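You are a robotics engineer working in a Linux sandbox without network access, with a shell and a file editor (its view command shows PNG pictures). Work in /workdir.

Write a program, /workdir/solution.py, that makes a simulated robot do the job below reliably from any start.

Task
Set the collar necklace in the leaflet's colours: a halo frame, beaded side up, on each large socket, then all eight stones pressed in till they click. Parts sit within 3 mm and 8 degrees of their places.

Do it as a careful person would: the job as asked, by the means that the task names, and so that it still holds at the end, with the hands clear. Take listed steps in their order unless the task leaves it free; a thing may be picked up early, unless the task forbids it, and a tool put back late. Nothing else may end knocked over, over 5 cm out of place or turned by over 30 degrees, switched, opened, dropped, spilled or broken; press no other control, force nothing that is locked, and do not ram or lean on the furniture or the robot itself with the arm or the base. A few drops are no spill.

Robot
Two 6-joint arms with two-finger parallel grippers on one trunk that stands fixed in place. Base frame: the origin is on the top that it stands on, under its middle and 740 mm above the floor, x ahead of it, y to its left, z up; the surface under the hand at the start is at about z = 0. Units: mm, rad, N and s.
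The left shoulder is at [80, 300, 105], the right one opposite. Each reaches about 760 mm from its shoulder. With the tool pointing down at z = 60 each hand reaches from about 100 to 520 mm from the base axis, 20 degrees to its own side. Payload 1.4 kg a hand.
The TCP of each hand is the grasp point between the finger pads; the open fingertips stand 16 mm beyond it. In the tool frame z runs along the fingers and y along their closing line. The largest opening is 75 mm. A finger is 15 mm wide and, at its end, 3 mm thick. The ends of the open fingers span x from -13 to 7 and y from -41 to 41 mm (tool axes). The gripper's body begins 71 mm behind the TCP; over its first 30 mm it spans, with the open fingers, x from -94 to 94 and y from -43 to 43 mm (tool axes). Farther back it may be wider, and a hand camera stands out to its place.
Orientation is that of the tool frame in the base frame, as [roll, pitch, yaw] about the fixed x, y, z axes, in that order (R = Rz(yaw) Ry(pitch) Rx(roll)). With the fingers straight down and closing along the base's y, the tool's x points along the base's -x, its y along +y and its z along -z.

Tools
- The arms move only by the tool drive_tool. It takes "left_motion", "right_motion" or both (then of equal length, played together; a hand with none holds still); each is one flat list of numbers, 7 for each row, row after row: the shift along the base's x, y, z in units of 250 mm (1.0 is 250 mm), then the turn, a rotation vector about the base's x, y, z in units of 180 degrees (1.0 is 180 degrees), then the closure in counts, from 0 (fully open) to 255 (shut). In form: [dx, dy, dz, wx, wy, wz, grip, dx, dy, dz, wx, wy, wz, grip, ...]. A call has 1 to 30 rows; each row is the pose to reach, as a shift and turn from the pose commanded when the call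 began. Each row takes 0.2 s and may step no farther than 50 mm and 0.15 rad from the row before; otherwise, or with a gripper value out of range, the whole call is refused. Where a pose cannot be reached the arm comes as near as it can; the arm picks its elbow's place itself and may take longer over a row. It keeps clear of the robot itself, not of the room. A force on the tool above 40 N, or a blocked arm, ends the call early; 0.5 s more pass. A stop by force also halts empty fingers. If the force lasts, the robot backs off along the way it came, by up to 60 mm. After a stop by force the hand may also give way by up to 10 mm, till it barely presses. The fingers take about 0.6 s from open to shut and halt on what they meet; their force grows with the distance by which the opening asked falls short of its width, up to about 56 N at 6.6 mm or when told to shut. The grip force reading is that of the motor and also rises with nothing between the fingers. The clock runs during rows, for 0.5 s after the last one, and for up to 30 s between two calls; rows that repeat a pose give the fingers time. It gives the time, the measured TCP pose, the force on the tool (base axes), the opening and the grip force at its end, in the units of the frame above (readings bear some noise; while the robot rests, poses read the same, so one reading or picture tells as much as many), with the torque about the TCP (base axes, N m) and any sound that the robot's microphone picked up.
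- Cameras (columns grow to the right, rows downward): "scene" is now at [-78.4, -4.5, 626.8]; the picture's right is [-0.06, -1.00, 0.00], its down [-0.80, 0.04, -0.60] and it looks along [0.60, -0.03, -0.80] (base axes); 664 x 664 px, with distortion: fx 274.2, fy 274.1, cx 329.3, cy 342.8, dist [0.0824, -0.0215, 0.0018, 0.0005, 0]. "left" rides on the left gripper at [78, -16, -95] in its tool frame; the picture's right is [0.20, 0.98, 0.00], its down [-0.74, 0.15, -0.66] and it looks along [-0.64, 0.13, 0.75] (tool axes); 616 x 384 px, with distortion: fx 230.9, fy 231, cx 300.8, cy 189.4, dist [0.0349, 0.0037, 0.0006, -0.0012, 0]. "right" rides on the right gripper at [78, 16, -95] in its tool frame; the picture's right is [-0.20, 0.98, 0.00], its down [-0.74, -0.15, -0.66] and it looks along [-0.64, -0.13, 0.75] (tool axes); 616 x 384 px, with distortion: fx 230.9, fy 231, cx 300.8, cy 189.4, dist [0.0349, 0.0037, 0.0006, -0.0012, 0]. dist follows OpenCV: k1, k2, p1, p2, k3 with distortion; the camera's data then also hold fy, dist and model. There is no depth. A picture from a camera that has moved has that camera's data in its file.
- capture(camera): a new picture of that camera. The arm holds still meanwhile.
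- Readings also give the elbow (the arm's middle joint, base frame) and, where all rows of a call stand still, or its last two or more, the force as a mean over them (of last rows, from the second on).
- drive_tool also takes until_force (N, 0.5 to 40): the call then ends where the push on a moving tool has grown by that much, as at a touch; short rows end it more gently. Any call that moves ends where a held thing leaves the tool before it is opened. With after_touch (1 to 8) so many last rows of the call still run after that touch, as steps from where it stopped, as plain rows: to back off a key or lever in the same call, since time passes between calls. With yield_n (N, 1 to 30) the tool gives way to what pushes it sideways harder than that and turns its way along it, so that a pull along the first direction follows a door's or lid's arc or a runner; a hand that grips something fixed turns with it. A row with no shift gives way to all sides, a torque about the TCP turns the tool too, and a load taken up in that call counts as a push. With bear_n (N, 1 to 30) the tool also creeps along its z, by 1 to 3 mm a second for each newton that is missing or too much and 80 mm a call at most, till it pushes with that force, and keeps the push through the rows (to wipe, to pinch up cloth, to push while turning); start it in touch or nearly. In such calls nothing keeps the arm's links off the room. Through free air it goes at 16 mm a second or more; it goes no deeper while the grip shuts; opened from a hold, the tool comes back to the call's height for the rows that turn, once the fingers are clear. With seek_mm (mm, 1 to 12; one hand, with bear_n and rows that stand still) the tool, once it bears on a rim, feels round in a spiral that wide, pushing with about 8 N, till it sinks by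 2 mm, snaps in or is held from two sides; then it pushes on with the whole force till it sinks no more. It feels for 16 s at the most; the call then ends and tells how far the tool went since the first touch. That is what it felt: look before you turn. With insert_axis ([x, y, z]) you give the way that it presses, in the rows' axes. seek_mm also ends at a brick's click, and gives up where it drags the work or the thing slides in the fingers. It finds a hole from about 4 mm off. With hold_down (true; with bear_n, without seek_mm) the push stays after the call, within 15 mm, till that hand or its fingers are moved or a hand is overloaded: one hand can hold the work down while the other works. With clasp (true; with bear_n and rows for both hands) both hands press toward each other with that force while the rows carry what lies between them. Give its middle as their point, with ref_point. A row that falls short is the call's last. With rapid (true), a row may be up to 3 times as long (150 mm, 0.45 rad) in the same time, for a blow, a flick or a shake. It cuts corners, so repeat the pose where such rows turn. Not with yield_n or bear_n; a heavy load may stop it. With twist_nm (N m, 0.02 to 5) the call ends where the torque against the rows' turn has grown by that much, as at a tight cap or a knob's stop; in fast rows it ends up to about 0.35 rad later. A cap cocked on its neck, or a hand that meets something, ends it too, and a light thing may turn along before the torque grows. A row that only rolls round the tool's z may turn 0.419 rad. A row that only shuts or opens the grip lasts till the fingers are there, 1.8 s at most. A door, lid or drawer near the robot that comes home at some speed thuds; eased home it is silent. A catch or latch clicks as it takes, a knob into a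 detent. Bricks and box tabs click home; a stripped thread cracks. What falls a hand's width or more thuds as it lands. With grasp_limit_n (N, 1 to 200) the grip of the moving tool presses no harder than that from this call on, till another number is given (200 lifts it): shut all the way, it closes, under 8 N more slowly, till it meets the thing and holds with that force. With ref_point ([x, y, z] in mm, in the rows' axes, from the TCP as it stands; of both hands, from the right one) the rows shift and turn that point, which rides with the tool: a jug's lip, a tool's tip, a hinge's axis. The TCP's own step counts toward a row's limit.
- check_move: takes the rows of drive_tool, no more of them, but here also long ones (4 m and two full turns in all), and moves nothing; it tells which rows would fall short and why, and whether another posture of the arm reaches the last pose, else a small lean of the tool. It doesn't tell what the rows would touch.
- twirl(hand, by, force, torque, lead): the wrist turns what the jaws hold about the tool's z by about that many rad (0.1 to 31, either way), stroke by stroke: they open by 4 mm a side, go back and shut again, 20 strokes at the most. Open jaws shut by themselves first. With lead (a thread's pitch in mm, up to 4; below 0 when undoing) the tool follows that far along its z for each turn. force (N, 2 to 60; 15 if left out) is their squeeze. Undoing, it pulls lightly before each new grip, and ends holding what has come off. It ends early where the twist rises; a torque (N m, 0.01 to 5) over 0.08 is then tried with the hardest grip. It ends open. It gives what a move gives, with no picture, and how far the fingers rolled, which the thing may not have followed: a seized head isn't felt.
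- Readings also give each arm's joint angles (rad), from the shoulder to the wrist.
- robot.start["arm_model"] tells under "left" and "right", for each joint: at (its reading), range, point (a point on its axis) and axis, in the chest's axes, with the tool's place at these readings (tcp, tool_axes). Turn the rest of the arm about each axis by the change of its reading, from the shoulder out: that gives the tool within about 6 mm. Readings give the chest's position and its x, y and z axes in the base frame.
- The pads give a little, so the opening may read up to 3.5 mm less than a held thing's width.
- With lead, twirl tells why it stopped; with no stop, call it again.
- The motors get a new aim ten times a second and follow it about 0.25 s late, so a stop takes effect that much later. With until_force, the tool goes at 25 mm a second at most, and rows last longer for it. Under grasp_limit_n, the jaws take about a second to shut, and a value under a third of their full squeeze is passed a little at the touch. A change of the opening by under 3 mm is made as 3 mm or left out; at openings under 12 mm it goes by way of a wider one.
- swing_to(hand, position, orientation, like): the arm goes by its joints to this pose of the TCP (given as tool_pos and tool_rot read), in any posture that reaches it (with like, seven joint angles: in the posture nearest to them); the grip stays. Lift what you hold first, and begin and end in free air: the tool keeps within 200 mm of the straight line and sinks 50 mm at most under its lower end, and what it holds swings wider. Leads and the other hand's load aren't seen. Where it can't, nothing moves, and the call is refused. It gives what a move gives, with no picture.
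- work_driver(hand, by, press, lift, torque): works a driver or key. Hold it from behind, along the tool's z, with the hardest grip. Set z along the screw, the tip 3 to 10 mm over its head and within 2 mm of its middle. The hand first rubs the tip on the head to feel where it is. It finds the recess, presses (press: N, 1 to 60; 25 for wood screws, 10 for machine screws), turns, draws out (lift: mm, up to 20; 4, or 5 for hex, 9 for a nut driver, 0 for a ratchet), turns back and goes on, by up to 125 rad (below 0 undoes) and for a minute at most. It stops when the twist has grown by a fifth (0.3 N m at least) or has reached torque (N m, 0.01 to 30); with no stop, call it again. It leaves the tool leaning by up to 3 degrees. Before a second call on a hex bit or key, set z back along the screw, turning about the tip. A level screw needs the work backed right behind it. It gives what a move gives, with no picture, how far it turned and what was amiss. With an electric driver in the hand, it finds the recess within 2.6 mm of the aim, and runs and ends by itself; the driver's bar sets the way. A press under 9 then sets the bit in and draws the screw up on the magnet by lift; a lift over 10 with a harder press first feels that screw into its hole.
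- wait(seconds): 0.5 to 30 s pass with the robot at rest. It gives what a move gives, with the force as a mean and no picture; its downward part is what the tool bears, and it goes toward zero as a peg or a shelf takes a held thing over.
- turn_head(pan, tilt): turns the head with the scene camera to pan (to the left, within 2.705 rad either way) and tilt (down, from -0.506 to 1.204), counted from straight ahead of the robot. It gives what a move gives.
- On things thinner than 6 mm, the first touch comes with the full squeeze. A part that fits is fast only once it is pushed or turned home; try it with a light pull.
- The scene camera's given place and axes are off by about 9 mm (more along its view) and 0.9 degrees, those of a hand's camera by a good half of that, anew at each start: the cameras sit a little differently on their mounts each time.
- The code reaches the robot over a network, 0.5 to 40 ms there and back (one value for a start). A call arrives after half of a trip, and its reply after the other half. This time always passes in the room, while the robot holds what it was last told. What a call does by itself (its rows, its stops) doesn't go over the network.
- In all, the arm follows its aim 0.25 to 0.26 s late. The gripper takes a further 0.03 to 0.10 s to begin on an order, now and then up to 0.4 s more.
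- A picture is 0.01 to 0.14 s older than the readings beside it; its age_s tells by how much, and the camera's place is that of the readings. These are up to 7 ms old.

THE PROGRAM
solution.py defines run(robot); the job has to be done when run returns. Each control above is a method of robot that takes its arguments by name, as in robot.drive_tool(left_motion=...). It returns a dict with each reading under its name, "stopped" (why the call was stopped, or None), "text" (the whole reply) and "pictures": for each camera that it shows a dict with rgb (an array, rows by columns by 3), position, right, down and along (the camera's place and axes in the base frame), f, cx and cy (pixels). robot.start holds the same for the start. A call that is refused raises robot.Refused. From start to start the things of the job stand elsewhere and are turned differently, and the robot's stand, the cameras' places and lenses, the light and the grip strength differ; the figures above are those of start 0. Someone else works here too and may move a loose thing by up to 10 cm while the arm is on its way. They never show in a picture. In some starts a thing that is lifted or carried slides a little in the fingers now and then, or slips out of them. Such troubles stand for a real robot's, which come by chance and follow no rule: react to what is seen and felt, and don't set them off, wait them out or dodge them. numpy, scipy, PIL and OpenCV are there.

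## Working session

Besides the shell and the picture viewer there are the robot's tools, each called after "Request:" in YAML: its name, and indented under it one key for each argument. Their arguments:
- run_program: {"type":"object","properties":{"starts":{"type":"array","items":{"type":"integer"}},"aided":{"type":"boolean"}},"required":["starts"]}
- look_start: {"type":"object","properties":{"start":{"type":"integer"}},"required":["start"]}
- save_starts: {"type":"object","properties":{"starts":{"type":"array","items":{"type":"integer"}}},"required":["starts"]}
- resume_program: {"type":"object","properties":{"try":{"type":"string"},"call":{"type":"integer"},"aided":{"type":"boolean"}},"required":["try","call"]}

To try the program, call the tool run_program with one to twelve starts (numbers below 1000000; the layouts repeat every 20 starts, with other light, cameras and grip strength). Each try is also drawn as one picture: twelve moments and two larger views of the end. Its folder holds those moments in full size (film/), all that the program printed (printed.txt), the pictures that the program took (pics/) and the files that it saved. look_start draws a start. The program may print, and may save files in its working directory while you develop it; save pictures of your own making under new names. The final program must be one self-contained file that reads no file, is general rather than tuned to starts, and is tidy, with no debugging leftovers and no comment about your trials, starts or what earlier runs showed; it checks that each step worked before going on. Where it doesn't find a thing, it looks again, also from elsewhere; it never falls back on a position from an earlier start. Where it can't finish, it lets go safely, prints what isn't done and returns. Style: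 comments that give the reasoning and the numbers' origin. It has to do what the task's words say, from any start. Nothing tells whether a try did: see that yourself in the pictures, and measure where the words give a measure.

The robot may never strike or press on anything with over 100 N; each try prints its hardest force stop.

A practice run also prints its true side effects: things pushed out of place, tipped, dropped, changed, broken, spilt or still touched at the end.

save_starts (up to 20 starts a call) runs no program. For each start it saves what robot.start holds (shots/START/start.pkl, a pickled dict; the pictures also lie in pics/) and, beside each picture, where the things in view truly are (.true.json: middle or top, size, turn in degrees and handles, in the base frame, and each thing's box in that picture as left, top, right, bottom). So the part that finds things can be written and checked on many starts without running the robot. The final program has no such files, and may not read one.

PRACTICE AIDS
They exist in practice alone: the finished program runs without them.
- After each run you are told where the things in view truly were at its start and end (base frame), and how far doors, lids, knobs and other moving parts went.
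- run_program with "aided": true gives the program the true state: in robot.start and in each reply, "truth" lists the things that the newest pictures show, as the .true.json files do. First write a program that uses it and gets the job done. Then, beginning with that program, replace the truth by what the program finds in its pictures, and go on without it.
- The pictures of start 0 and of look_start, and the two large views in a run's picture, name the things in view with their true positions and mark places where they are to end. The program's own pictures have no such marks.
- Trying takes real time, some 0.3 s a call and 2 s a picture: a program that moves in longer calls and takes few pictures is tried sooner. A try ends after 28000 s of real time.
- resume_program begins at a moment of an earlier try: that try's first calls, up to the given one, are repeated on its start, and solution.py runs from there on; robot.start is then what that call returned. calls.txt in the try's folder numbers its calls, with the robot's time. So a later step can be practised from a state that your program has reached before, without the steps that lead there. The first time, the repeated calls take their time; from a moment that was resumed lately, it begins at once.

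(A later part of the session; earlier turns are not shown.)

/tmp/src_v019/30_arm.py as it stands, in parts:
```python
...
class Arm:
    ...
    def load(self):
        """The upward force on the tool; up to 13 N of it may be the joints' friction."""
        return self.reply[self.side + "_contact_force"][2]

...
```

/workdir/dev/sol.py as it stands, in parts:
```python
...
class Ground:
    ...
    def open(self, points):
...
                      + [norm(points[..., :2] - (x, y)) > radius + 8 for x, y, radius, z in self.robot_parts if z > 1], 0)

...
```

```bash
cd /workdir && cat src/90_job.py src/50_ground.py src/70_stock.py
```

```text
# ------------------------------------------------------------------- the job

TRIES = 16            # grips on parts of one colour without filling a socket; an overturned stone takes four
SETBACKS = 40


class Job(Hands):
    """Deciding what to do next."""

    def __init__(self, robot):
        super().__init__(robot)
        self.colours = None       # of the frames and of the stones, from the leaflet
        self.tries = Counter()    # by colour, since a socket was last filled with it
        self.presses = Counter()  # by socket, since a stone was last taken out of it
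        self.unfound = 0          # how many parts the last search left missing
        self.checked = set()      # the sockets that have had their last look
        self.stuck = 0            # tries at setting down what the hand holds

    def wanted(self):
        """The sockets to fill, with their colours; for stones only once no frame is left to be laid."""
        frames = [(k, colour) for k, colour in enumerate(self.colours[0]) if k not in self.frames]
        stones = [(k, colour) for k, colour in enumerate(self.colours[1])
                  if k not in self.stones and (k >= 5 or k in self.frames)]
        frames, stones = ([(k, colour) for k, colour in places if self.tries[colour] < TRIES]
                          for places in (frames, stones))
        return frames or stones

    def socket_under(self, part):
        """The empty socket of its colour in which a loose part stands already, if there is one."""
        done, colours = (self.frames, self.colours[0]) if part.shape is FRAME else (self.stones, self.colours[1])
        for k, colour in enumerate(colours):
            if k not in done and colour == part.colour and (part.shape is not LARGE or k in self.frames):
                off = part.centre - self.seated(k, part.shape, colour).centre
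                height, tilt = (1.2, 6) if part.shape is FRAME else (3.0, 15)
                if norm(off[:2]) < 2.3 and abs(off[2]) < height and tilt_of(part.axis) < tilt * DEG:
                    return k
        return None

    def in_the_way(self, part):
        """Whether a part lies where another one, or the fingers round it, must go."""
        if self.socket_under(part) is not None:
            return False
        return any(norm((part.centre - self.socket(k))[:2]) < part.shape.radius + (12 if k in self.frames or k >= 5 else 22)
                   for k in range(8) if k not in self.stones)

    def next_task(self):
        """The part to take next and its socket, which is None if it is only to be moved or turned over."""
        for part in self.loose:
            if self.tries[part.colour] < TRIES and (part.colour is None or self.in_the_way(part)):
                return part, None
        # Parts of one colour go to their sockets without crossing over; what has failed often waits.
        wanted = self.wanted()
        costs = np.reshape([[norm(p.centre - self.socket(k)) ** 2 + 1e7 * (p.colour != colour) for p in self.loose]
                            for k, colour in wanted], (len(wanted), len(self.loose)))
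        tasks = [(self.loose[column], wanted[row][0]) for row, column in zip(*linear_sum_assignment(costs))
                 if costs[row, column] < 1e7]
        return min(tasks, default=(None, None),
                   key=lambda task: self.tries[task[0].colour] // 8 + self.failures_at(task[0]) // 2)

    def failures_at(self, part):
        return sum(norm(T[:2, 3] - part.centre[:2]) < 40 for _, T in self.failures)

    def handle(self, part, k):
        """Take a part one step on: to its socket if one grip does it, else upright to a handy spot."""
        self.last_seen = part.centre
        if not on_post(part):
            found = self.inspect(part)
            self.loose.remove(part)
            if found is None:
                raise Trouble(f"the {part} isn't where it was")
            self.loose.append(found)
            if found.colour != part.colour:
                return
            part = found
        note('== handle',part,part.centre,tilt_of(part.axis)/DEG,'->',k)  #dbg
        under = self.socket_under(part)
        if under is not None:
            if part.shape is FRAME or self.clicked.get(under):
                self.loose.remove(part)
                (self.frames if part.shape is FRAME else self.stones)[under] = part.colour
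                return
            self.presses[under] = (self.presses[under] + 1) % 3
            if self.presses[under]:
                return self.press_home(part, under)
            k = None
        if k is not None and tilt_of(part.axis) < 8 * DEG:
            seats = {}

            def seating(arm, yaw, lean):
                if abs(lean) > (11 if part.shape is FRAME else 21) * DEG:
                    return np.inf
                if (arm, lean) not in seats:
                    axis = down(0, lean)[2]
                    held = replace(part, axis=axis, centre=TIP + [1.7, 0, -1.4] + axis * part.shape.rim / 2)
                    seats[arm, lean] = self.plan_seat(arm, held, k)[0]
                return seats[arm, lean]

            cost, grip = self.plan_grip(part, seating)
            if cost < 9:
                self.pick(part, grip)
                return (self.seat_frame if part.shape is FRAME else self.seat_stone)(grip.arm, k)

        def righting(arm, yaw, lean):
            needed = wrapped(lean - pitch_of(part.axis, yaw))
            return min(tilt_cost(last - needed) + abs(last) / (25 * DEG)
                       for last in (0, np.clip(needed, LEANS[1], LEANS[-2]), np.clip(needed, LEANS[0], LEANS[-1])))

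        cost, grip = self.plan_grip(part, righting)
        # Wedged between a wall and the arm's own foot, a part has to be pushed into the open first.
        cost -= 0.6 * tilt_cost(tilt_of(part.axis))
        if cost > 7.5:
            effort, push = self.plan_rake(part)
            note('rake?',effort,cost)  #dbg
            if effort < cost + 5:
                return self.rake(part, *push)
        wedged = 0 < -part.centre[0] - BOARD_HALF[0] < 30 and self.leaflet > LEAFLET_X - SLIDE + 4
        if wedged and self.failures_at(part) >= (4 if grip else 2):
            return self.slide_board(part)
        if grip is None:
            self.attempt = None, pose(p=part.centre)
            raise Trouble(f"no hand can get at the {part}")
        self.pick(part, grip)
        self.set_down(grip.arm, 2 if k is None else k)

    def unload(self):
        """Set down what a setback has left in the hand; failing that, let go of it just over the ground."""
        arm = self.out[0]
        self.last_seen = apply(arm.tool, self.held.centre)
        self.stuck += 1
        if not arm.empty and self.stuck < 3:
            self.set_down(arm, 2)
        else:
            if not arm.empty and self.stuck < 4:
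                hull = self.held.moved(arm.tool).hull
                arm.move(shifted(arm.tool, min(self.ground().depth(hull) + 2, 0) * UP), pace=5)
            self.let_go(arm)
        self.stuck = 0

    def look_over(self):
        """Check the finished sockets. A stone that doesn't show there counts as missing again."""
        sockets = sorted(set(self.stones) - self.checked)
        self.checked.update(sockets)
        self.tag = 'check'  #dbg
        views, ground = self.survey([self.socket(k) for k in sockets]), Ground(self.collar, [])
        for k in sockets:
            stone = self.seated(k, LARGE if k < 5 else MINI, self.stones[k])
            found = recognise_stone(views, stone.middle, ground)
            note('check',k,found and (str(found),found.centre-stone.centre,round(tilt_of(found.axis)/DEG),round(float(found.score),2)))  #dbg
            if not (found and found.colour == stone.colour and found.score > 0.1 and norm(found.centre - stone.centre) < 3):
                print(f"The {stone} doesn't show in socket {k + 1}.")
                self.last_seen = stone.centre
                del self.stones[k]

    def step(self):
        """Do the next thing; False once nothing is left that could be done."""
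        if self.held:
            self.unload()
        if self.lost:
            self.overview()
        if sum(self.missing.values()) > self.unfound:
            self.take_stock(self.last_seen)
        self.unfound = sum(self.missing.values())
        self.colours = self.colours or self.pattern()
        part, k = self.next_task()
        if part:
            done = len(self.frames) + len(self.stones)
            self.tries[part.colour] += 1
            self.handle(part, k)
            if len(self.frames) + len(self.stones) > done:
                self.tries[part.colour] = 0
        elif self.wanted():
            # What is wanted isn't at hand: search again from other sides, and doubt what no socket wants.
            for colour in {colour for _, colour in self.wanted()}:
                self.tries[colour] += 4
            surplus = Counter(p.colour for p in self.parts) - Counter(sum(self.colours, []))
            self.loose, self.unfound = [p for p in self.loose if p.colour not in surplus], 0
            raise Trouble("a part is missing")
        elif set(self.stones) - self.checked:
            self.look_over()
        else:
            return False
        return True

    def retire(self):
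        """Leave the hands empty and clear of the work."""
        if self.held:
            self.unload()
        for arm in list(self.out):
            self.park(arm)

    def persist(self, action, patience):
        """Repeat action while it gives True or fails, up to so many setbacks."""
        while patience:
            try:
                if not action():
                    return
            except (Trouble, self.robot.Refused, np.linalg.LinAlgError) as trouble:
                print(f"Setback: {trouble}.")
                note('!! ',trouble)  #dbg
                patience -= 1
                self.failures += filter(None, [self.attempt])
                for arm in self.out:
                    arm.relax()

    def report(self):
        undone = [f"the frame on socket {k + 1}" for k in range(5) if k not in self.frames]
        undone += [f"the stone in socket {k + 1}" for k in range(8) if k not in self.stones]
        print(f"Not done: {', '.join(undone)}." if undone else "All five frames are laid and all eight stones have clicked.")


def run(robot):
    job = Job(robot)
    job.persist(job.step, SETBACKS)
    job.persist(job.retire, 5)
    job.report()

# ------------------------------------------------------- room for the hands

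FRONT = 60.0              # how far ahead of the head's mast the arms' feet stand


class Ground:
    """A height map of everything that a hand could touch, in cells of 1 mm."""
    LOW, CELLS = np.array([-480.0, -640.0]), (860, 1280)

    def __init__(self, collar, robot_parts, parts=(), leaflet=LEAFLET_X):
        xs, ys = (low + np.arange(count) for low, count in zip(self.LOW, self.CELLS))
        beyond = np.maximum(np.abs(xs)[:, None] - BOARD_HALF[0], np.abs(ys) - BOARD_HALF[1])
        self.z = np.where(beyond > 0, 0, np.where(beyond > -RIM_WIDTH, RIM_Z, BOARD_Z)).astype(np.float32)
        self.z += np.maximum(xs - leaflet + 4, 0)[:, None] / np.tan(LEAFLET_LEAN)
        lying = flat_pose(*collar)
        cells = np.round(collar[:2] - self.LOW).astype(int) + np.mgrid[-135:136, -135:136].reshape(2, -1).T
        cells = cells[on_collar((cells + self.LOW - collar[:2]) @ lying[:2, :2])]
        self.z[tuple(cells.T)] = np.maximum(self.z[tuple(cells.T)], PLATE_Z)
        self.flat = self.z.copy()
        discs = [(*p[:2], 4.5, SOCKET_Z) for p in apply(lying, SOCKETS)]
        discs += [(*p, POST_R, POST_Z) for p in POSTS] + [(x, y, r, HOLDER_Z) for x, y, r, _ in HOLDERS]
        discs += [(*p.centre[:2], p.shape.radius, p.top) for p in parts] + robot_parts
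        self.robot_parts, self.leaflet = robot_parts, leaflet
        for x, y, radius, z in discs:
            rows, columns = (np.flatnonzero(np.abs(d) <= radius) for d in (xs - x, ys - y))
            inside = np.hypot(xs[rows, None] - x, ys[columns] - y) <= radius
            self.z[np.ix_(rows, columns)] = np.maximum(self.z[np.ix_(rows, columns)], z * inside)
        self.wide = {0: self.z}

    def height(self, points, margin=0, layer=None):
        """The highest thing within margin of each point."""
        if margin not in self.wide:
            disc = cv2.getStructuringElement(cv2.MORPH_ELLIPSE, (2 * margin + 1,) * 2)
            self.wide[margin] = cv2.dilate(self.z, disc)
        cell = np.clip(np.round(np.asarray(points)[..., :2] - self.LOW), 0, np.array(self.CELLS) - 1).astype(int)
        return (self.wide[margin] if layer is None else layer)[cell[..., 0], cell[..., 1]]

    def support(self, points):
        """The height of the table, the board or the collar's plate."""
        return self.height(points, layer=self.flat)

    def open(self, points):
        """Whether a part could lie there: between the arms' feet and the leaflet, and not within the robot."""
        return np.all([points[..., 0] < self.leaflet - 8, points[..., 0] > self.robot_parts[0][0] + FRONT]
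                      + [norm(points[..., :2] - (x, y)) > radius + 8 for x, y, radius, z in self.robot_parts if z > 1], 0)

    def edges(self):
        """Points on all that the map knows to show an edge, the ruler at the near rim and the leaflet's foot."""
        marked = (cv2.morphologyEx(self.z, cv2.MORPH_GRADIENT, np.ones((2, 2))) > 1.9) | (self.z > self.flat)
        marked &= self.z < 40
        x, y = (-self.LOW).astype(int)
        marked[x - 137:x - 131, y - 240:y + 240] = marked[x + int(self.leaflet) - 5:x + int(self.leaflet) + 5] = True
        top, foot = (way(self.z, np.ones((3, 3)))[marked] for way in (cv2.dilate, cv2.erode))
        return np.concatenate([np.c_[np.argwhere(marked) + self.LOW, z] for z in (top, (top + foot) / 2, foot)])

    def depth(self, points, margin=0):
        return (self.height(points, margin) - points[..., 2]).max()

    def crowding(self, arm, T, shut, opening):
        """The cost of a pose for a hand that opens between two widths; infinite where it would hit."""
        # The hand's lean is good to about a degree, which is 2 mm at its body.
        body = apply(T, arm.body)
        if self.depth(body, 6) > -3:
            return np.inf
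        fingers = apply(T, finger_cloud(shut, opening))
        depths = np.array([self.depth(fingers, margin) for margin in (0, 1, 2, 4)])
        if depths[0] > 1.2:
            return np.inf
        return np.clip(depths - 0.3, 0, 1.5) @ [3.0, 2.0, 1.0, 0.3] + 0.2 * np.clip(self.depth(body, 12) + 9, 0, 10)


@lru_cache(maxsize=None)
def finger_cloud(shut, opening):
    """Points on both fingers as they move between two widths. They widen away from the camera."""
    points = []
    for z in np.r_[16.5, 14.4, 12, 9, 6:-58:-5]:
        far = np.interp(z, (-57, 14.4, 16.5), (-100, -6.4, -5.5))
        thick = np.interp(z, (-57, -35, -11, 16.5), (25, 17.5, 7.6, 3.0))
        xs, ys = np.linspace(far, 6.2, 7), np.linspace(shut / 2, opening / 2 + thick, 4)
        points.append(np.stack(np.broadcast_arrays(xs[:, None], np.r_[ys, -ys], z), -1).reshape(-1, 3))
    return np.concatenate(points)


# ------------------------------------------------------------- taking stock

KIT = Counter({FRAME: 5, LARGE: 5, MINI: 3})


def grid_points(xs, ys):
    return np.array([(x, y, 10.0) for x in xs for y in ys])


class Stock(Bench):
    """Finding the parts."""

    @property
    def missing(self):
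        return KIT - Counter(part.shape for part in self.parts)

    def survey(self, points):
        """Views from close above that show each point's surroundings twice."""
        views = []
        for arm in sorted(self.arms, key=lambda arm: arm not in self.out):
            mine = [p for p in points if min(self.arms, key=lambda a: norm(a.foot - p)) is arm]
            if mine and arm.untaught:
                # The arm's readings are still centimetres off; the collar is the landmark to begin on.
                views += self.views_of(self.socket(2), 2, 65, arms=[arm])
                if arm.untaught:
                    continue
            while mine:
                point = mine.pop(int(np.argmin(norm(np.array(mine) - arm.tool[:3, 3]))))
                around = point + 25 * heading(np.arange(4) * np.pi / 2)
                earlier = [v for v in views if v.placed and norm(v.eye - point) < 235 and v.sees(around).all()]
                if len(earlier) < 2:
                    views += self.views_of(point, 1, 55, arms=[arm], earlier=earlier)
        return views

    def inspect(self, part):
        """Measure a part afresh from three sides, slantwise to show its tilt; None if there is none at its place."""
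        self.tag = 'close'  #dbg
        views, ground = self.views_of(part.middle, 3, CARRY_Z, 40 * DEG), self.ground(without=part)
        if part.shape is FRAME:
            return recognise_frame(views, part.centre, ground)
        stone = recognise_stone(views, part.middle, ground)
        note('inspect',part,part.centre,'->',stone and (str(stone),stone.centre,round(tilt_of(stone.axis)/DEG),round(float(stone.score),2)))  #dbg
        return stone if stone and stone.score > 0.2 and self.vacant(stone, part) else None

    def vacant(self, part, without=None):
        """Whether a newly found part is neither a known one nor one of the board's white rings."""
        taken = [(p.middle, p.shape.radius) for p in self.parts
                 if p is not without and (p.shape is FRAME) == (part.shape is FRAME)]
        if part.shape is not FRAME and part.colour not in STONES:
            taken += [((x, y, HOLDER_Z - 3), r) for x, y, r, _ in HOLDERS] + [((*p, POST_Z - 3), POST_R) for p in POSTS]
        return all(norm(part.middle - middle) > radius for middle, radius in taken)

    def search(self, views, low, high):
        """Recognise anew all loose parts between the corners low and high."""
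        old = [p for p in self.loose if (p.centre[:2] > low).all() and (p.centre[:2] < high).all()]
        self.loose = [p for p in self.loose if p not in old]
        ground = self.ground()
        likely = [p.centre for p in old if p.shape is FRAME] + [np.r_[post, POST_Z - 0.6] for post in POSTS]
        likely += [self.seated(k, FRAME, None).centre for k in range(5)]
        for point in likely + [point for _, point in hints(views, ground, low, high)[0][:12]]:
            if self.missing[FRAME] and self.vacant(Part(FRAME, None, point, UP)):
                frame = recognise_frame(views, point, ground)
                if frame and not on_post(frame):
                    frame = self.inspect(frame)
                if frame and self.vacant(frame):
                    self.loose.append(frame)

        ground, doubtful = self.ground(), []
        likely = [p.middle for p in old if p.shape is not FRAME] + [self.socket(k) + 3 * UP for k in self.clicked]
        for point in likely + [point for _, point in hints(views, ground, low, high)[1][:20]]:
            if any(norm(point[:2] - p.middle[:2]) < p.shape.radius + 2
                   for p in self.parts + doubtful if p.shape is not FRAME):
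                continue
            stone = recognise_stone(views, point, ground)
            if stone and stone.score > 0.12 and self.vacant(stone):
                close = [v for v in best_views(views, point) if norm(v.eye - point) < 250]
                note('candidate',stone,stone.centre,tilt_of(stone.axis)/DEG,stone.score,len(close))  #dbg
                if stone.colour in STONES and stone.score > 0.3 and len(close) > 1:
                    self.loose.append(stone)
                else:
                    # Few and far views fit anything, so their score says less. What was looked into before waits.
                    stone.score *= (2 + len(close)) / 6 / (1 + sum(norm(p - stone.centre) < 8 for p in self.inspected))
                    doubtful.append(stone)
        for stone in sorted(doubtful, key=lambda stone: -stone.score)[:8]:
            if self.missing[LARGE] or self.missing[MINI]:
                self.inspected.append(stone.centre)
                stone = self.inspect(stone)
                if stone and self.missing[stone.shape]:
                    self.loose.append(stone)
        note('stock',*[f'{p}{p.centre.round()}{tilt_of(p.axis)/DEG:.0f}' for p in self.loose])  #dbg

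    def take_stock(self, near=None):
        """Look for what is missing: round near, then on the board, then wherever a hand reaches."""
        self.tag = 'survey'  #dbg
        if near is not None:
            views = self.survey(near * [1, 1, 0] + grid_points((-60, 60), (-60, 60)))
            self.search(views + self.views_of(near, 1, 55), near[:2] - 115, near[:2] + 115)
        areas = grid_points((-190, -80, 30, 130), range(-240, 241, 120)), \
            grid_points(range(-300, 141, 110), range(-360, 361, 90))
        for points in areas:
            if self.missing:
                self.tag = 'survey'  #dbg
                scene = self.overview()
                views = self.survey(points[self.ground().open(points)])
                self.search([scene] + views, np.array([-400, -430]), np.array([LEAFLET_X, 430]))

    def pattern(self):
        """The leaflet's colours for frames and stones, once they agree with the parts at hand."""
        panel, ground = apply(LEAFLET, PANEL), self.ground()
        options = [(back / 40 + abs(yaw) / 30 + 0.5 * (arm not in self.out),
                    (arm, placed(down(yaw * DEG, lean * DEG), np.r_[panel[:2], 55] - back * heading(yaw * DEG)), 75))
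                   for arm in self.arms for back in (115, 145, 175, 205) for yaw in range(-30, 31, 15)
                   for lean in (-22, -30)]
        readings, colours = [], None
        for _ in range(4):
            chosen = self.cheapest(options, partial(self.room_cost, ground))[1]
            if chosen is None:
                break
            options = [(cost, o) for cost, o in options if norm(o[1][:3, 3] - chosen[1][:3, 3]) > 20]
            self.travel(*chosen)
            self.tag = 'leaflet'  #dbg
            readings += filter(None, [read_leaflet(self.look(chosen[0]))])
            if not readings:
                continue
            misfits = [{name: sum(r[i][name] for r in readings) for name in names} for i, names in enumerate(readings[0])]
            colours = [min(misfit, key=misfit.get) for misfit in misfits]
            # The parts show their colours better than the print, so each must find a place in the pattern.
            at_hand = [part.colour for part in self.parts if part.colour]
            costs = np.reshape([[misfit.get(name, 1e3) - min(misfit.values()) for misfit in misfits] for name in at_hand],
                               (len(at_hand), len(misfits)))
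            rows, places = linear_sum_assignment(costs)
            for row, place in zip(rows, places):
                if costs[row, place] < 0.2 * len(readings):
                    colours[place] = at_hand[row]
            if costs[rows, places].sum() == 0:
                break
        if colours is None:
            raise Trouble("the leaflet can't be read")
        return colours[:5], colours[5:]
```

```bash
cd /workdir && cat src/60_bench.py; cat dev/why.py; cat dev/tail.py; cat dev/exp10.py
```

```text
# ----------------------------------------------------- looking and travelling

CARRY_Z = 38.0            # fingertips in transit: a held stone clears one on the rim by 7 mm and can't fall far
YAWS = np.arange(-180, 180, 15) * DEG


def raised(T, z):
    """T lifted till its fingertips are at least at z."""
    return shifted(T, max(z - apply(T, TIP)[2], 0) * UP)


class Bench:
    """Both arms and what is known of the things before them."""

    def __init__(self, robot):
        self.robot = robot
        # Till the board is found, take it to lie straight ahead; that does for parking the arms.
        self.board, self.collar = flat_pose(320, 0, 0), np.r_[COLLAR_ON_BOARD, 0]
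        self.lost = True                    # whether the board has to be found before anything else
        self.leaflet = LEAFLET_X            # how far behind the board's middle the leaflet stands
        self.arms = [Arm(robot, side, self.board) for side in ("left", "right")]
        self.out = list(self.arms)          # the arms that aren't parked
        self.loose = []                     # the parts that are still to be set
        self.frames, self.stones = {}, {}   # the colours that are set, by socket
        self.clicked = {}                   # whether it clicked, for each socket that a stone was left in
        self.held = None                    # the part in a hand, in that tool's frame
        self.last_seen = None               # the place of the part that is being worked on
        self.attempt = None                 # the arm and the goal of the last travel
        self.failures = []                  # the attempts that ended in a setback
        self.inspected = []                 # the places where a search has taken a closer look
        self.rng = np.random.default_rng(0)

    @property
    def parts(self):
        """All parts that lie or sit somewhere."""
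        return (self.loose + [self.seated(k, FRAME, colour) for k, colour in self.frames.items()]
                + [self.seated(k, LARGE if k < 5 else MINI, colour) for k, colour in self.stones.items()])

    def seated(self, k, shape, colour):
        foot = PLATE_Z if shape is FRAME else SOCKET_Z - CLICK_DEPTH
        return Part(shape, colour, np.r_[self.socket(k)[:2], foot + shape.foot], UP)

    def socket(self, k):
        return apply(flat_pose(*self.collar), SOCKETS[k])

    def ground(self, without=None):
        # The head's mast stands at the base's origin; each arm's foot on a flush plate 200 mm long.
        *feet, mast = self.pillars[:, :2]
        robot_parts = [(*mast, 55, 700)] + [(*foot, 52, 150) for foot in feet]
        robot_parts += [(*foot + y * self.board[1, :2], 48, 0.5) for foot in feet for y in (-68, 68)]
        return Ground(self.collar, robot_parts, [p for p in self.parts if p is not without], self.leaflet)

    def look(self, arm):
        """Take a picture with a hand's camera, and place it, the arm and the collar by it."""
        view = arm.capture()
        for other in self.arms:
            other.hide(view, *((2, 46) if other is arm else ()))
        parts = self.parts + ([self.held.moved(arm.tool)] if self.held else [])
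        view.hidden = [(p.middle, p.shape.radius + (0 if p.shape is FRAME else 1.5)) for p in parts if not on_post(p)]
        collar = locate(arm, view, self.collar, (1, 1, DEG))
        if collar is not None:
            self.collar = collar
        event('view',T=view.T,side=arm.side,mount=arm.mount,opening=arm.opening,collar=self.collar,placed=view.placed,tag=getattr(self,'tag',''),held=self.held and vars(self.held)|{'shape':self.held.shape.name})  #dbg
        return view

    def overview(self):
        """Park the arms and find board and collar with the head's camera; gives its view."""
        for arm in list(self.out):
            self.park(arm)
        pan, tilt = self.robot.start["head pan, tilt"]
        for turn in ((0, 0), (0.12, 0), (-0.12, 0.05), (0, -0.12)):
            if any(turn):
                self.robot.turn_head(pan=pan + turn[0], tilt=min(tilt + turn[1], 1.2))
            found = find_board(self.robot.capture(camera="scene")["pictures"]["scene"])
            if found:
                break
        else:
            raise Trouble("the head's camera doesn't show the board with the collar")
        board, view, collar = found
        shift = gap(board, self.board)
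        if self.lost or norm(shift[:3]) + 300 * abs(shift[5]) > 10:
            self.board, self.loose, self.lost = board, [], False
            for arm in self.arms:
                arm.forget(board)
        if norm((collar - self.collar) * [1, 1, 100]) > 3:
            self.collar = collar
        for arm in self.arms:
            arm.hide(view)
        return view

    @property
    def pillars(self):
        """Where the arms' feet and the head's mast stand."""
        return np.array([arm.foot for arm in self.arms] + [np.linalg.inv(self.board)[:3, 3]])

    def cramp(self, arm, T):
        """How far the hand comes into the zones round the pillars where the robot may hold it back."""
        hand = apply(T, np.r_[arm.body, [TIP]])[:, None]
        return ([125, 125, 135] - norm((hand - self.pillars)[..., :2])).max()

    def strain(self, arm, T, clearance=46):
        """The cost of a pose for an arm: near its limits or the robot, stretched out or across the other's side."""
        ahead, across = apply(self.board, T[:3, 3])[:2] * [1, -1 if arm.side == "left" else 1]
        # The hands stay in front of the line through the arms' feet.
        q = arm.solve(T) if ahead > FRONT and across < 260 and norm(T[:2, 3] - arm.foot[:2]) < 620 else None
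        # Folded by more than 148 degrees, the arm comes near itself.
        if q is None or arm.room(q) < 2 * DEG or q[2] > 148 * DEG or arm.clearance(q) < clearance:
            return np.inf
        return (max(1 - arm.room(q) / (12 * DEG), 0) + 2 * max(q[2] - 2.0, 0) + 0.25 * abs(q[5])
                + max(across, 0) / 150 + max(across - 150, 0) / 40
                + max(self.cramp(arm, T) - 20, 0) / 50 + max(75 - arm.clearance(q), 0) / 25)

    def reachable(self, arm, T, opening):
        """Whether the robot lets a hand come down to a pose, with 4 mm to spare towards itself."""
        reach = norm(T[:3, 3] - arm.foot)
        if self.cramp(arm, T) < 0 and all(reach < norm(T[:3, 3] - other.foot) + 200 for other in self.arms):
            return True
        inward = unit(min((self.pillars - T[:3, 3]) * [1, 1, 0], key=norm))
        goals = placed(down(0), self.hub(arm, 90)), raised(T, 60), shifted(T, 4 * inward)
        path = [arm.solve(goal) for goal in goals]
        if any(q is None for q in path):
            return False
        if not self.held and abs(arm.opening - opening) > 4:
            # The robot judges by the fingers as they are.
            self.lift(arm)
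            arm.set_fingers(opening)
        path = [(arm.q + path[0]) / 2, path[0], (path[0] + path[1]) / 2, *path[1:]]
        while len(path) in arm.held_back(path):
            # It may be the other arm that is in the way.
            others = [other for other in self.out if other is not arm]
            if not others:
                return False
            self.park(others[0])
        return True

    def room_cost(self, ground, arm, T, opening):
        """The cost of a pose to look from. A picture isn't worth coming near the arm itself."""
        cost = ground.crowding(arm, T, 0, opening)
        return cost if np.isinf(cost) else cost + self.strain(arm, T, 65)

    def grudge(self, arm, T):
        """The cost of a pose like those that have failed: within 40 mm across and 25 degrees."""
        return sum(max(3 - 5 * norm((T - failed)[:3, :3].ravel()), 0) for which, failed in self.failures
                   if which is arm and norm((T - failed)[:2, 3]) < 40)

    def cheapest(self, options, extra):
        """Of (cost, (arm, pose, opening, ...)) pairs, the cheapest in reach once the slow extra(*option) is added.

        After setbacks the costs are shaken a little, so that nothing is tried again just as it was.
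        """
        best, shake = (np.inf, None), 0.3 * min(len(self.failures), 4)
        options = [(cost + shake * self.rng.random(), option) for cost, option in options]
        for cost, option in sorted(options, key=lambda pair: pair[0]):
            if cost >= best[0]:
                break
            cost += self.grudge(*option[:2]) + extra(*option)
            if cost < best[0] and self.reachable(*option[:3]):
                best = cost, option
        return best

    def hub(self, arm, z):
        """A place in the open, ahead of an arm and towards the robot's middle."""
        return arm.foot + 290 * unit([1, -0.5 if arm.side == "left" else 0.5, 0]) @ self.board[:3, :3] + z * UP

    def park(self, arm):
        """Draw an arm back beside its own foot, out of the other's way and the head camera's."""
        out = 1 if arm.side == "left" else -1
        goal = np.linalg.inv(self.board) @ placed(down(0.2 * out, -25 * DEG), arm.pivots[0] * [1, 1, 0]
                                                  + [185, 35 * out, 125])
        self.sweep(arm, goal, 20)
        self.out.remove(arm)

    def travel(self, arm, goal, opening=None):
        """Bring a hand to goal. Only one arm at a time is out over the board."""
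        for other in list(self.out):
            if other is not arm:
                self.park(other)
        self.out, self.attempt = [arm], (arm, goal)
        self.sweep(arm, goal, opening)

    def lift(self, arm, pace=9.0):
        if apply(arm.tool, TIP)[2] < CARRY_Z - 6:
            arm.move(raised(arm.tool, CARRY_Z), pace)

    def sweep(self, arm, goal, opening=None, pace=30.0):
        """Lift the hand, take it round whatever is in the way, and let it down to goal."""
        self.lift(arm)
        ground, here, over = self.ground(), arm.tool, raised(goal, CARRY_Z)
        hub = self.hub(arm, max(55, min(apply(here, TIP)[2], apply(over, TIP)[2])))
        halfway = placed(here[:3, :3], apply(over, TIP)), placed(over[:3, :3], apply(here, TIP))
        away, back = (shifted(T, 90 * self.board[0, :3]) for T in (here, over))
        out, home = (shifted(T, 70 * unit((T[:3, 3] - arm.foot) * [1, 1, 0])) for T in (here, over))
        best = np.inf, None
        for via in ([], halfway[:1], halfway[1:], [away, back], [placed(down(0), hub)],
                    [placed(here[:3, :3], hub), placed(over[:3, :3], hub)], [away, placed(down(0), hub), back],
                    [out, placed(down(0), hub), home], [raised(here, 100), raised(over, 100)]):
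            path = arm.route(list(via) + [over], pace)
            if path:
                poses = [arm.true(q)[0] for q in path]
                points = np.array([apply(T, np.r_[arm.body, [TIP]]) for T in poses])
                tight = min(map(arm.clearance, path))
                depth = max(min(max(ground.depth(points, 8), (62 - tight) / 5), 3), ground.depth(points, 3), 48 - tight)
                if depth < 4 and max(self.cramp(arm, T) for T in poses) > 0:
                    depth = 4 if arm.held_back(path[::-(len(path) // 30 + 1)][::-1]) else depth
                best = min(best, (depth, path), key=lambda pair: pair[0])
                if depth < 0:
                    break
        note('travel',arm.side,apply(goal,TIP),'depth',best[0],len(via))  #dbg
        if best[0] > 6:
            raise Trouble(f"the {arm.side} hand finds no free way")
        arm.follow(best[1], opening)
        if over[2, 3] > goal[2, 3] + 0.5:
            arm.move(goal)

    def viewpoint(self, point, arms, height, slant, earlier):
        """An arm, a pose and an opening with which its camera sees point well: at that slant, from a new side."""
        ground, options = self.ground(), []
        # The camera sees best a little behind the fingertips; if need be it looks between them.
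        stances = (0, 0.45 * height - 5, 20), (1.0, -25, 75), (1.7, -65, 75), (2.5, -110, 75)
        for arm, yaw, lean, (cost, ahead, opening) in product(arms, YAWS, (0, -15, -30, 20), stances):
            T = placed(down(yaw, lean * DEG), np.r_[point[:2], height] + ahead * heading(yaw))
            sight = unit(apply(T, arm.mount[:3, 3]) - point)
            cost += sum(2.5 * max(1 - norm(sight - unit(v.eye - point)) / 0.75, 0) for v in earlier)
            cost += abs(tilt_of(sight) - slant) / (30 * DEG) + self.blindness(point, yaw) + 0.6 * (arm not in self.out)
            options.append((cost, (arm, T, opening)))
        return self.cheapest(options, partial(self.room_cost, ground))[1]

    def blindness(self, point, yaw):
        """The cost of looking from point away from the collar, whose edges place a picture best."""
        away = point[:2] - self.collar[:2]
        return 0.5 * (1 + heading(yaw)[:2] @ unit(away)) * min(norm(away) / 150, 1)

    def views_of(self, point, count, height, slant=25 * DEG, arms=None, earlier=()):
        """Up to count new views of point, each from another side, with the fingertips at that height."""
        views = []
        for _ in range(count):
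            found = self.viewpoint(point, arms or self.arms, height, slant, [*earlier, *views])
            if found:
                self.travel(*found)
                views.append(self.look(found[0]))
        return views

# why.py layout x y [side]: the cheapest rakes and grips, with the keep-out left aside
import sys;sys.path.insert(0,'/workdir/dev')
from world import *
l=int(sys.argv[1]);m=World(l);install(m);found=sol.find_board(m.start['pictures']['scene']);j=sol.Job(m);j.board,_,j.collar=found
for a in j.arms: a.forget(j.board)
j.loose=list(m.parts);p=min(m.parts,key=lambda p:norm(p.centre[:2]-[float(x) for x in sys.argv[2:4]]))
print(p,p.centre,tilt_of(p.axis)/DEG,'base',apply(j.board,p.centre),[round(norm((a.foot-p.centre)[:2])) for a in j.arms])
def ypr(T):
    R=T[:3,:3];roll=np.arcsin(R[2,1]);yaw=np.arctan2(-R[0,1],R[1,1]);return np.round([yaw/DEG,np.arcsin(R[2,0]/np.cos(roll))/DEG,roll/DEG])
def all_(options,extra):
    out=[]
    for c,o in options:
        if c>14 or sys.argv[4:] and o[0].side!=sys.argv[4] or np.isinf(j.strain(*o[:2])): continue
        e=extra(*o)
        if np.isfinite(e): out.append((c+e,c,o))
    out.sort(key=lambda x:x[0]);print(len(options),len(out))
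    for t,c,o in out[:14]: print('%.1f base %.1f strain %.1f cramp %.0f'%(t,c,j.strain(*o[:2]),j.cramp(*o[:2])),o[0].side,ypr(o[1]),apply(o[1],TIP)-p.middle,o[3:] ,(o[0].solve(o[1])/DEG).round())
    return np.inf,None
if __name__=='__main__':
    j.cheapest=all_;j.plan_grip(p,lambda *a:0);j.plan_rake(p)

import pickle as _pk, time as _tm, traceback as _tb
np.set_printoptions(precision=2,suppress=True,linewidth=200)
_NOTES=[];_LOG=[];_EV=[]
def note(*a):
    s=' '.join(f'{x:.2f}' if isinstance(x,(float,np.floating)) else str(x) for x in a);_NOTES.append(f'[{len(_LOG)}] '+s)
    if globals().get('_ECHO'): print(_NOTES[-1])
def event(kind,**k):
    import copy
    _EV.append((len(_LOG),kind,copy.deepcopy(k)))
class _Spy:
    def __init__(s,r): s._r=r;s.start=r.start;s.Refused=r.Refused;s.truth=r.start.get('truth')
    def __getattr__(s,n):
        def f(**k):
            r=getattr(s._r,n)(**k);c=dict(r)
            if r.get('pictures'): c['pictures']={h:{**P,'rgb':cv2.imencode('.png',np.asarray(P['rgb']))[1]} for h,P in r['pictures'].items()}
            if r.get('truth'): s.truth=r['truth']
            _LOG.append((n,k,c));return r
        return f
_run=globals().get('run')
def run(robot):
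    t=_tm.time()
    try: _run(_Spy(robot))
    except Exception: note(_tb.format_exc());print(_tb.format_exc()[-900:])
    finally:
        _pk.dump((robot.start,_LOG),open('log.pkl','wb'));open('notes.txt','w').write('\n'.join(_NOTES)+'\n');_pk.dump(_EV,open('ev.pkl','wb'))
        print('calls',len(_LOG),'real s',round(_tm.time()-t),'cpu',round(_tm.process_time()))
def run(robot):
    job=Job(robot);job.take_stock();job.colours=(['gold','black','gold','black','gold'],['teal','pink','purple','pink','teal','white','red','white'])
    job.unfound=sum(job.missing.values())
    def hard(p): return -min(norm((p.centre-job.pillars)[:,:2]))
    colour=max(job.loose,key=hard).colour
    ks=[k for k,c in enumerate(job.colours[1]) if c==colour]
    job.wanted=lambda:[(k,colour) for k in ks if k not in job.stones and job.tries[colour]<6]
    job.in_the_way=lambda p:False;job.failures_at=lambda p:2+len(job.failures)
    job.look_over=lambda:job.checked.update(job.stones)
    job.persist(job.step,10);job.persist(job.retire,3);job.report()
```

```bash
cd /workdir && cp -r src /tmp/src_slide && cat dev/calls.py dev/brief.py; tail -n 60 runs/031_start37/notes.txt | cut -c1-220
```

```text
# calls.py RUN a b : readings of calls a..b
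import sys,glob,pickle,numpy as np
np.set_printoptions(precision=1,suppress=True,linewidth=200)
run=glob.glob(f'/workdir/runs/{sys.argv[1]}*')[0];st,L=pickle.load(open(run+'/log.pkl','rb'))
for i in range(int(sys.argv[2]),int(sys.argv[3])+1):
    n,k,r=L[i-1]
    if n!='drive_tool': print(i,n,k);continue
    s='left' if 'left_motion' in k else 'right';m=np.array(k[s+'_motion']).reshape(-1,7)
    print(i,s,len(m),m[-1,:3]*250,m[-1,3:6]*180,int(m[-1,6]),'pos',np.array(r[s+'_tool_pos']),'F',np.array(r[s+'_contact_force']),'q',np.degrees(r[s+'_joint angles'])[[0,1,3,4,5,6]],'w',r[s+'_grip_width'],r.get('heard') or '',(r['stopped'] or '')[:40])
# brief.py RUN : one line per handled part
import sys,glob,re
for run in sorted(glob.glob(f'/workdir/runs/{sys.argv[1]}*')):
    print('##',run.split('/')[-1]);line=''
    for n in open(run+'/notes.txt'):
        n=re.sub(r'\s+',' ',n.strip()).replace('[ ','[').replace(' ]',']');m=re.match(r'\[(\d+)\] (.*)',n)
        if not m: continue
        i,t=m.groups()
        if t.startswith('== '): print(line);line=f'{i} '+t[10:].replace(' stone','').replace(' large','L').replace(' mini','M');g=0
        elif t.startswith('grip'): line+=' g'+t[t.rfind(' ',0,t.find('(')-1):].replace("'",'').replace(' ','')
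        elif t.startswith('gauge'):
            g+=1
            if g==1: line+=' h'+t[6:t.find(']')+1]
            else:
                d=[float(x) for x in re.findall(r'\[(.*?)\]',t)[1].split()]
                if max(map(abs,d))>.5: line+=f' SL{i}{d[:2]}'
        elif t.startswith('stud down') or t.startswith('frame down') or t.startswith('top down'): line+=f' {t[0]}{i}'+t[t.find('['):]
        elif t.startswith('press'):
            if 'snap' in t: line+=' SNAP'+t.split()[1]
        elif t.startswith('down'): line+=' SET'+t[4:]
        elif t.startswith('!!'): line+=f' !!{i}'+t[2:]
        elif t.startswith('Trace'): line+=' TRACEBACK'
    print(line)
[216] shove [19.75  0.02  0.08] [ 0.12  0.03 -0.1   0.11  0.2   0.04] [0.1, 2.0, 0.2]
[217] shove [18.5   0.38  0.11] [ 0.24  0.22 -0.28  0.16  0.26 -0.  ] [-1.1, 0.8, 0.5]
[218] shove [17.87  1.1   0.42] [ 0.18  0.31 -0.49  0.06  0.33  0.05] [-2.5, -1.5, -0.8]
[219] shove [16.43  1.2   0.51] [ 0.25  0.33 -0.64 -0.03  0.54  0.08] [-2.4, -2.1, -0.5]
[220] shove [15.9   1.12  0.55] [ 0.12  0.39 -0.83 -0.13  0.83 -0.15] [-3.2, -0.4, -0.8]
[221] shove [15.33  1.17  0.61] [-0.14  0.37 -0.99 -0.31  1.2  -0.25] [-5.4, -4.2, -1.3]
[222] shove [15.03  1.13  0.47] [-0.39  0.41 -1.19 -0.55  1.8  -0.57] [-4.3, -2.9, -1.5]
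[223] shove [13.51  0.88 -0.46] [-0.46  0.2  -1.02 -1.23  2.53 -0.69] [-2.5, -1.9, -0.1]
[224] shove [12.82  1.08 -1.31] [-0.58  0.07 -0.83 -2.08  3.49 -0.65] [-4.0, -2.6, -1.7]
[225] shove [12.42  1.16 -1.42] [-0.82  0.01 -0.77 -2.84  4.55 -0.75] [-6.9, -0.3, 0.2]
[226] shove [12.1   1.38 -1.37] [-1.29 -0.01 -0.77 -3.65  5.5  -1.21] [-7.6, 0.9, -0.1]
[227] shove [11.44  1.49 -1.55] [-1.51 -0.05 -0.75 -4.56  6.86 -1.73] [-10.7, 0.5, 1.4]
[228] shove [ 9.84  1.75 -2.36] [-1.54  0.14 -0.74 -5.55  8.12 -1.84] [-9.5, 2.1, 3.2]
[229] shove [ 9.04  2.17 -2.9 ] [-1.62  0.25 -0.62 -6.7   9.07 -1.96] [-11.2, -1.2, 6.3]
[230] shove [ 8.77  2.09 -3.1 ] [-1.72  0.37 -0.5  -7.74 10.05 -2.15] [-13.5, -0.1, 7.4]
[231] shove [ 8.09  2.23 -3.35] [-1.6   0.47 -0.33 -8.81 11.16 -2.1 ] [-13.1, 0.0, 5.0]
[232] shove [ 7.97  2.22 -3.31] [-1.61  0.55 -0.17 -9.8  12.09 -2.14] [-11.8, -0.7, 8.0]
[233] shove [ 7.85  2.19 -3.2 ] [ -1.58   0.67  -0.06 -10.71  13.05  -2.16] [-12.5, -0.2, 9.9]
[234] shove [ 7.76  2.26 -3.14] [ -1.58   0.75   0.07 -11.71  13.98  -2.21] [-12.6, -0.7, 11.1]
[235] shove [ 7.7   2.22 -3.19] [ -1.56   0.85   0.22 -12.71  14.97  -2.24] [-12.4, -1.9, 12.7]
[236] shove [ 7.47  2.18 -3.  ] [ -1.53   0.87   0.38 -13.67  15.86  -2.29] [-14.5, -1.4, 13.3]
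[237] shove [ 7.07  2.36 -3.12] [ -1.46   1.05   0.47 -14.61  16.78  -2.2 ] [-13.6, 1.1, 16.4]
[238] shove [ 6.9   2.36 -3.05] [ -1.48   1.15   0.6  -15.6   17.68  -2.26] [-14.0, -0.5, 17.1]
[239] shove [ 6.76  2.28 -3.09] [ -1.44   1.48   0.58 -16.4   18.68  -2.21] [-15.5, -2.0, 17.6]
[240] shove [ 6.4   2.52 -2.98] [ -1.54   1.7    0.62 -17.32  19.46  -2.3 ] [-14.0, -2.1, 20.0]
[241] shove [ 5.97  2.57 -2.78] [ -1.76   1.95   0.62 -18.14  20.24  -2.32] [-14.5, -2.5, 22.0]
[242] shove [ 5.65  2.73 -2.66] [ -1.88   2.16   0.64 -18.99  20.99  -2.33] [-16.4, -2.0, 23.6]
[243] shove [ 5.45  2.7  -2.66] [ -2.17   2.4    0.67 -19.84  21.56  -2.56] [-16.0, -4.0, 24.4]
[244] shove [ 5.21  2.6  -2.57] [ -2.36   2.5    0.79 -20.73  22.16  -2.69] [-18.5, -2.0, 25.8]
[245] shove [ 4.88  2.63 -2.58] [ -2.5    2.59   0.93 -21.65  22.7   -2.86] [-19.4, -1.4, 26.3]
[246] shove [ 4.76  2.61 -2.4 ] [ -2.65   2.7    1.01 -22.46  23.25  -3.  ] [-19.6, -2.1, 30.6]
[247] shove [ 4.65  2.78 -2.04] [ -2.81   2.69   1.11 -23.3   23.75  -3.15] [-21.6, -3.7, 27.9]
[248] shove [ 4.54  2.79 -1.9 ] [ -2.91   2.67   1.21 -24.12  24.26  -3.27] [-23.2, -4.3, 29.7]
[249] shove [ 4.2   2.79 -2.03] [ -3.06   2.73   1.32 -24.94  24.66  -3.42] [-21.8, -3.2, 31.2]
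[250] shove [21.85  9.84 -8.36] [ -3.47   2.99   1.61 -29.7   29.36  -4.45] [-1.9, -0.6, 1.2]
[252] !!  the right hand ends 168 mm short of its goal; stopped in row 4 (right hand): the force on the tool passed its limit at 40 N (the readings are from after the stop); the commanded pose is now the measured one
[255] travel right [ -11.09 -236.88  125.  ] depth 4 2
[256] !!  the right hand ends 309 mm short of its goal; stopped in row 5 (right hand): the arm was blocked (hand on the robot's body); the commanded pose is now the measured one
[258] travel right [ -11.09 -236.88  125.  ] depth 4 2
[259] !!  the right hand ends 297 mm short of its goal; it was held back
[261] travel right [ -11.09 -236.88  125.  ] depth 4 2
[262] !!  the right hand ends 297 mm short of its goal; it was held back
[264] travel right [ -11.09 -236.88  125.  ] depth 4 2
[265] !!  the right hand ends 297 mm short of its goal; it was held back
[267] travel right [ -11.09 -236.88  125.  ] depth 4 2
[268] !!  the right hand ends 297 mm short of its goal; it was held back
[270] travel right [ -11.09 -236.88  125.  ] depth 4 2
[271] !!  the right hand ends 297 mm short of its goal; it was held back
[273] travel right [ -11.09 -236.88  125.  ] depth 4 2
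[274] !!  the right hand ends 296 mm short of its goal; it was held back
[276] travel right [ -11.09 -236.88  125.  ] depth 4 2
[277] !!  the right hand ends 296 mm short of its goal; it was held back
[279] travel right [ -11.09 -236.88  125.  ] depth 4 2
[280] !!  the right hand ends 296 mm short of its goal; it was held back
[282] travel right [ -11.09 -236.88  125.  ] depth 4 2
[283] !!  the right hand ends 296 mm short of its goal; it was held back
[285] travel right [ -11.09 -236.88  125.  ] depth 4 2
[286] !!  the right hand ends 296 mm short of its goal; it was held back
[288] travel right [ -11.09 -236.88  125.  ] depth 4 2
[289] !!  the right hand ends 296 mm short of its goal; it was held back
```

```bash
cd /workdir && python3 dev/calls.py 031_start37 247 266 | cut -c1-260; python3 - <<'E'
import pickle
st,L=pickle.load(open('/workdir/runs/031_start37/log.pkl','rb'))
for i in (250,252,256,258,259):
    n,k,r=L[i-1];print(i,n,r['text'][:700].replace('\n',' | ') if 'truth' not in r['text'][:700] else '')
    print()
E
```

```text
247 right 2 [3.2 1.  0.1] [ 0.2 -0.8 -0.2] 255 pos [ 115.1 -127.9   23. ] F [-21.6  -3.7  27.9] q [ 63.9  -6.9 135.2  51.3  86.8  22.6] w 0.0  
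248 right 2 [3.2 1.  0.4] [ 0.3 -0.8 -0.2] 255 pos [ 115.4 -128.    22.8] F [-23.2  -4.3  29.7] q [ 63.8  -6.8 135.2  51.3  86.8  22.6] w 0.0  
249 right 2 [3.  1.1 0.6] [ 0.3 -0.8 -0.2] 255 pos [ 115.6 -127.9   22.9] F [-21.8  -3.2  31.2] q [ 63.8  -6.9 135.2  51.3  86.9  22.6] w 0.0  
250 right 2 [2.9 1.1 0.4] [ 0.3 -0.7 -0.2] 255 pos [  97.  -135.3   29.7] F [-1.9 -0.6  1.2] q [ 64.1  -7.1 135.   55.2  82.6  23.5] w 0.0  stopped in row 2 (right hand): the force
251 right 7 [-138.6  -47.6   14.8] [-7.4 37.6  3.7] 255 pos [ -17.6 -172.2   38.2] F [1.6 0.6 1.1] q [ 73.8  -2.8 144.7  57.6  54.6  22.9] w 0.0  
252 right 30 [-3.  10.7 12.5] [ 2.7 -5.5  0.3] 255 pos [ -63.1 -182.    37.7] F [-0.8  0.3  0.7] q [ 83.1   1.4 149.3  49.6  42.3  26.4] w 0.0  stopped in row 4 (right hand): the force
253 right 3 [0. 0. 0.] [0. 0. 0.] 255 pos [ -63.1 -182.    37.7] F [-1.7  0.1  0.7] q [ 83.1   1.4 149.3  49.6  42.2  26.3] w 0.0  
254 right 4 [-0.3  1.3 19.6] [1.1 0.3 0.2] 255 pos [ -62.2 -183.6   53.9] F [-0.4 -1.  -1.8] q [ 83.   -2.7 147.9  55.   42.5  26.2] w 0.0  
255 check_move {'right_motion': [0.06664756909090125, -0.0073260806189133516, -0.011579787858438294, -0.003003605050655265, -0.0128794081597959, -0.012131316867199825, 255, 0.14028217259191184, -0.005868860742578591, -0.00955163165415388, 0.0006560834785424501
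256 right 29 [ 310.5 -154.8   85.7] [ -9.3 -75.5 -62.5] 187 pos [  -2.  -178.5   57.5] F [0.9 0.6 0.7] q [ 63.6  -6.3 144.6  64.8  52.7  14.9] w 19.9  stopped in row 5 (right hand): the arm w
257 right 3 [0. 0. 0.] [0. 0. 0.] 187 pos [  -2.1 -178.6   57.5] F [0.6 0.5 1.1] q [ 63.6  -6.3 144.7  64.8  52.8  14.9] w 19.9  
258 check_move {'right_motion': [0.060258413830639485, 0.00017176277968155773, 0.00130682371978844, -0.0001173484513757077, -0.01076787431925835, -0.009260663561789133, 187, 0.13274765690503318, 0.0011561355123717477, 0.0035592440739869746, -0.0005290861606532
259 right 27 [ 249.8 -157.7   85.5] [-11.  -66.2 -56.2] 187 pos [  13.2 -177.8   59.5] F [-4.2 -0.3 -0.3] q [ 58.5  -6.7 143.5  66.8  54.7  12.5] w 19.9  
260 right 3 [0. 0. 0.] [0. 0. 0.] 187 pos [  13.2 -177.8   59.5] F [-3.1 -0.1 -0.6] q [ 58.5  -6.7 143.5  66.8  54.7  12.5] w 19.9  
261 check_move {'right_motion': [0.061951283046640125, 0.0008277696011683702, 0.001586071490827635, -0.0009435393064219956, -0.01105391316509708, -0.009339049757630039, 187, 0.1371415252459476, 0.001775427230027958, 0.0037269717913627574, -0.002549711904407182
262 right 26 [ 234.6 -158.3   83.5] [-12.  -64.3 -54.2] 187 pos [  13.3 -177.8   59.5] F [-2.3  0.6 -1.1] q [ 58.5  -6.7 143.5  66.8  54.8  12.5] w 19.9  
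263 right 3 [0. 0. 0.] [0. 0. 0.] 187 pos [  13.4 -177.7   59.5] F [-2.8 -0.4 -0.5] q [ 58.5  -6.7 143.4  66.8  54.8  12.5] w 19.9  
264 check_move {'right_motion': [0.06243278736361162, 0.0015130214769911844, 0.0019132225982278895, -0.0009106335079769487, -0.01112409005768481, -0.009325293487264413, 187, 0.13756981286151698, 0.002416239654855758, 0.004035415597254882, -0.002522643447648334
265 right 26 [ 234.5 -158.3   83.5] [-12.  -64.2 -54.2] 187 pos [  13.4 -177.7   59.5] F [-2.4  0.3  0.1] q [ 58.5  -6.7 143.4  66.8  54.8  12.5] w 19.9  
266 right 3 [0. 0. 0.] [0. 0. 0.] 187 pos [  13.5 -177.7   59.5] F [-2.9  0.6 -0.9] q [ 58.5  -6.7 143.4  66.8  54.8  12.5] w 19.9  
250 drive_tool time_s: 241.8 | left_tool_pos: [240.7, 334.0, 145.2] | left_tool_rot: [-3.14, 0.498, -2.914] | left_contact_force: [0.4, 0.2, 0.1] | left_wrist_torque: [0.03, -0.02, 0.0] | left_grip_width: 0.0 | left_gripper_force: 39.7 | left_joint angles: [-0.176, -0.637, 0.0, 2.208, 1.075, 1.593, 0.044] | left_elbow: [-75.1, 276.0, 316.8] | right_tool_pos: [97.0, -135.3, 29.7] | right_tool_rot: [3.046, -0.101, -2.431] | right_contact_force: [-1.9, -0.6, 1.2] | right_wrist_torque: [-0.12, 0.12, -0.05] | right_grip_width: 0.0 | right_gripper_force: 0.0 | right_joint angles: [1.119, -0.124, 0.0, 2.356, 0.963, 1.442, 0.41] | right_elbow: [54.0, -311.0, 367.0] | right joints allow a turn about the tool's z of: [1.745, -2.618] | chest position: 

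252 drive_tool time_s: 245.0 | left_tool_pos: [240.6, 334.1, 145.2] | left_tool_rot: [-3.14, 0.498, -2.914] | left_contact_force: [0.6, -0.3, 0.2] | left_wrist_torque: [0.0, 0.02, -0.01] | left_grip_width: 0.0 | left_gripper_force: 39.6 | left_joint angles: [-0.178, -0.637, 0.0, 2.208, 1.075, 1.592, 0.044] | left_elbow: [-75.1, 276.0, 316.8] | right_tool_pos: [-63.1, -182.0, 37.7] | right_tool_rot: [2.502, -0.667, -2.08] | right_contact_force: [-0.8, 0.3, 0.7] | right_wrist_torque: [0.13, -0.05, 0.06] | right_grip_width: 0.0 | right_gripper_force: 0.0 | right_joint angles: [1.45, 0.024, 0.0, 2.606, 0.866, 0.738, 0.461] | right_elbow: [62.9, -274.0, 369.0] | right joints allow a turn about the tool's z of: [0.175, -0.524] | chest position: [0

256 drive_tool time_s: 249.5 | left_tool_pos: [240.6, 334.1, 145.2] | left_tool_rot: [-3.14, 0.498, -2.914] | left_contact_force: [0.2, -0.5, -0.6] | left_wrist_torque: [-0.01, 0.01, -0.03] | left_grip_width: 0.0 | left_gripper_force: 39.2 | left_joint angles: [-0.178, -0.637, 0.0, 2.208, 1.075, 1.592, 0.044] | left_elbow: [-75.1, 276.0, 316.8] | right_tool_pos: [-2.0, -178.5, 57.5] | right_tool_rot: [2.604, -0.55, -2.274] | right_contact_force: [0.9, 0.6, 0.7] | right_wrist_torque: [-0.04, 0.0, 0.0] | right_grip_width: 19.9 | right_gripper_force: 0.0 | right_joint angles: [1.11, -0.11, 0.0, 2.524, 1.131, 0.92, 0.26] | right_elbow: [56.0, -308.0, 367.1] | right joints allow a turn about the tool's z of: [0.0, -0.349] | chest position: [0.1, 

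258 check_move right hand would fall short: row 2, 3, 4, 5, 6, 7, 8, 9, 10, 11, 12, 13, 14, 15, 16, 17, 18, 19, 20, 21, 22, 23, 24, 25, 26 (row 2: the arm would meet the robot's body; short by 21.0 mm and 0.07 rad; another posture of the arm reaches the last pose)

259 drive_tool time_s: 252.0 | left_tool_pos: [240.6, 334.0, 145.2] | left_tool_rot: [-3.14, 0.498, -2.914] | left_contact_force: [-0.4, -0.7, -0.7] | left_wrist_torque: [-0.01, 0.01, -0.01] | left_grip_width: 0.0 | left_gripper_force: 39.1 | left_joint angles: [-0.178, -0.637, 0.0, 2.208, 1.075, 1.592, 0.044] | left_elbow: [-75.1, 276.0, 316.8] | right_tool_pos: [13.2, -177.8, 59.5] | right_tool_rot: [2.62, -0.528, -2.327] | right_contact_force: [-4.2, -0.3, -0.3] | right_wrist_torque: [0.02, 0.05, -0.08] | right_grip_width: 19.9 | right_gripper_force: 0.0 | right_joint angles: [1.021, -0.117, 0.0, 2.505, 1.166, 0.955, 0.218] | right_elbow: [54.0, -308.9, 367.0] | right hand out of reach, approached as far as the arm can: row 2 (row 2: th
```

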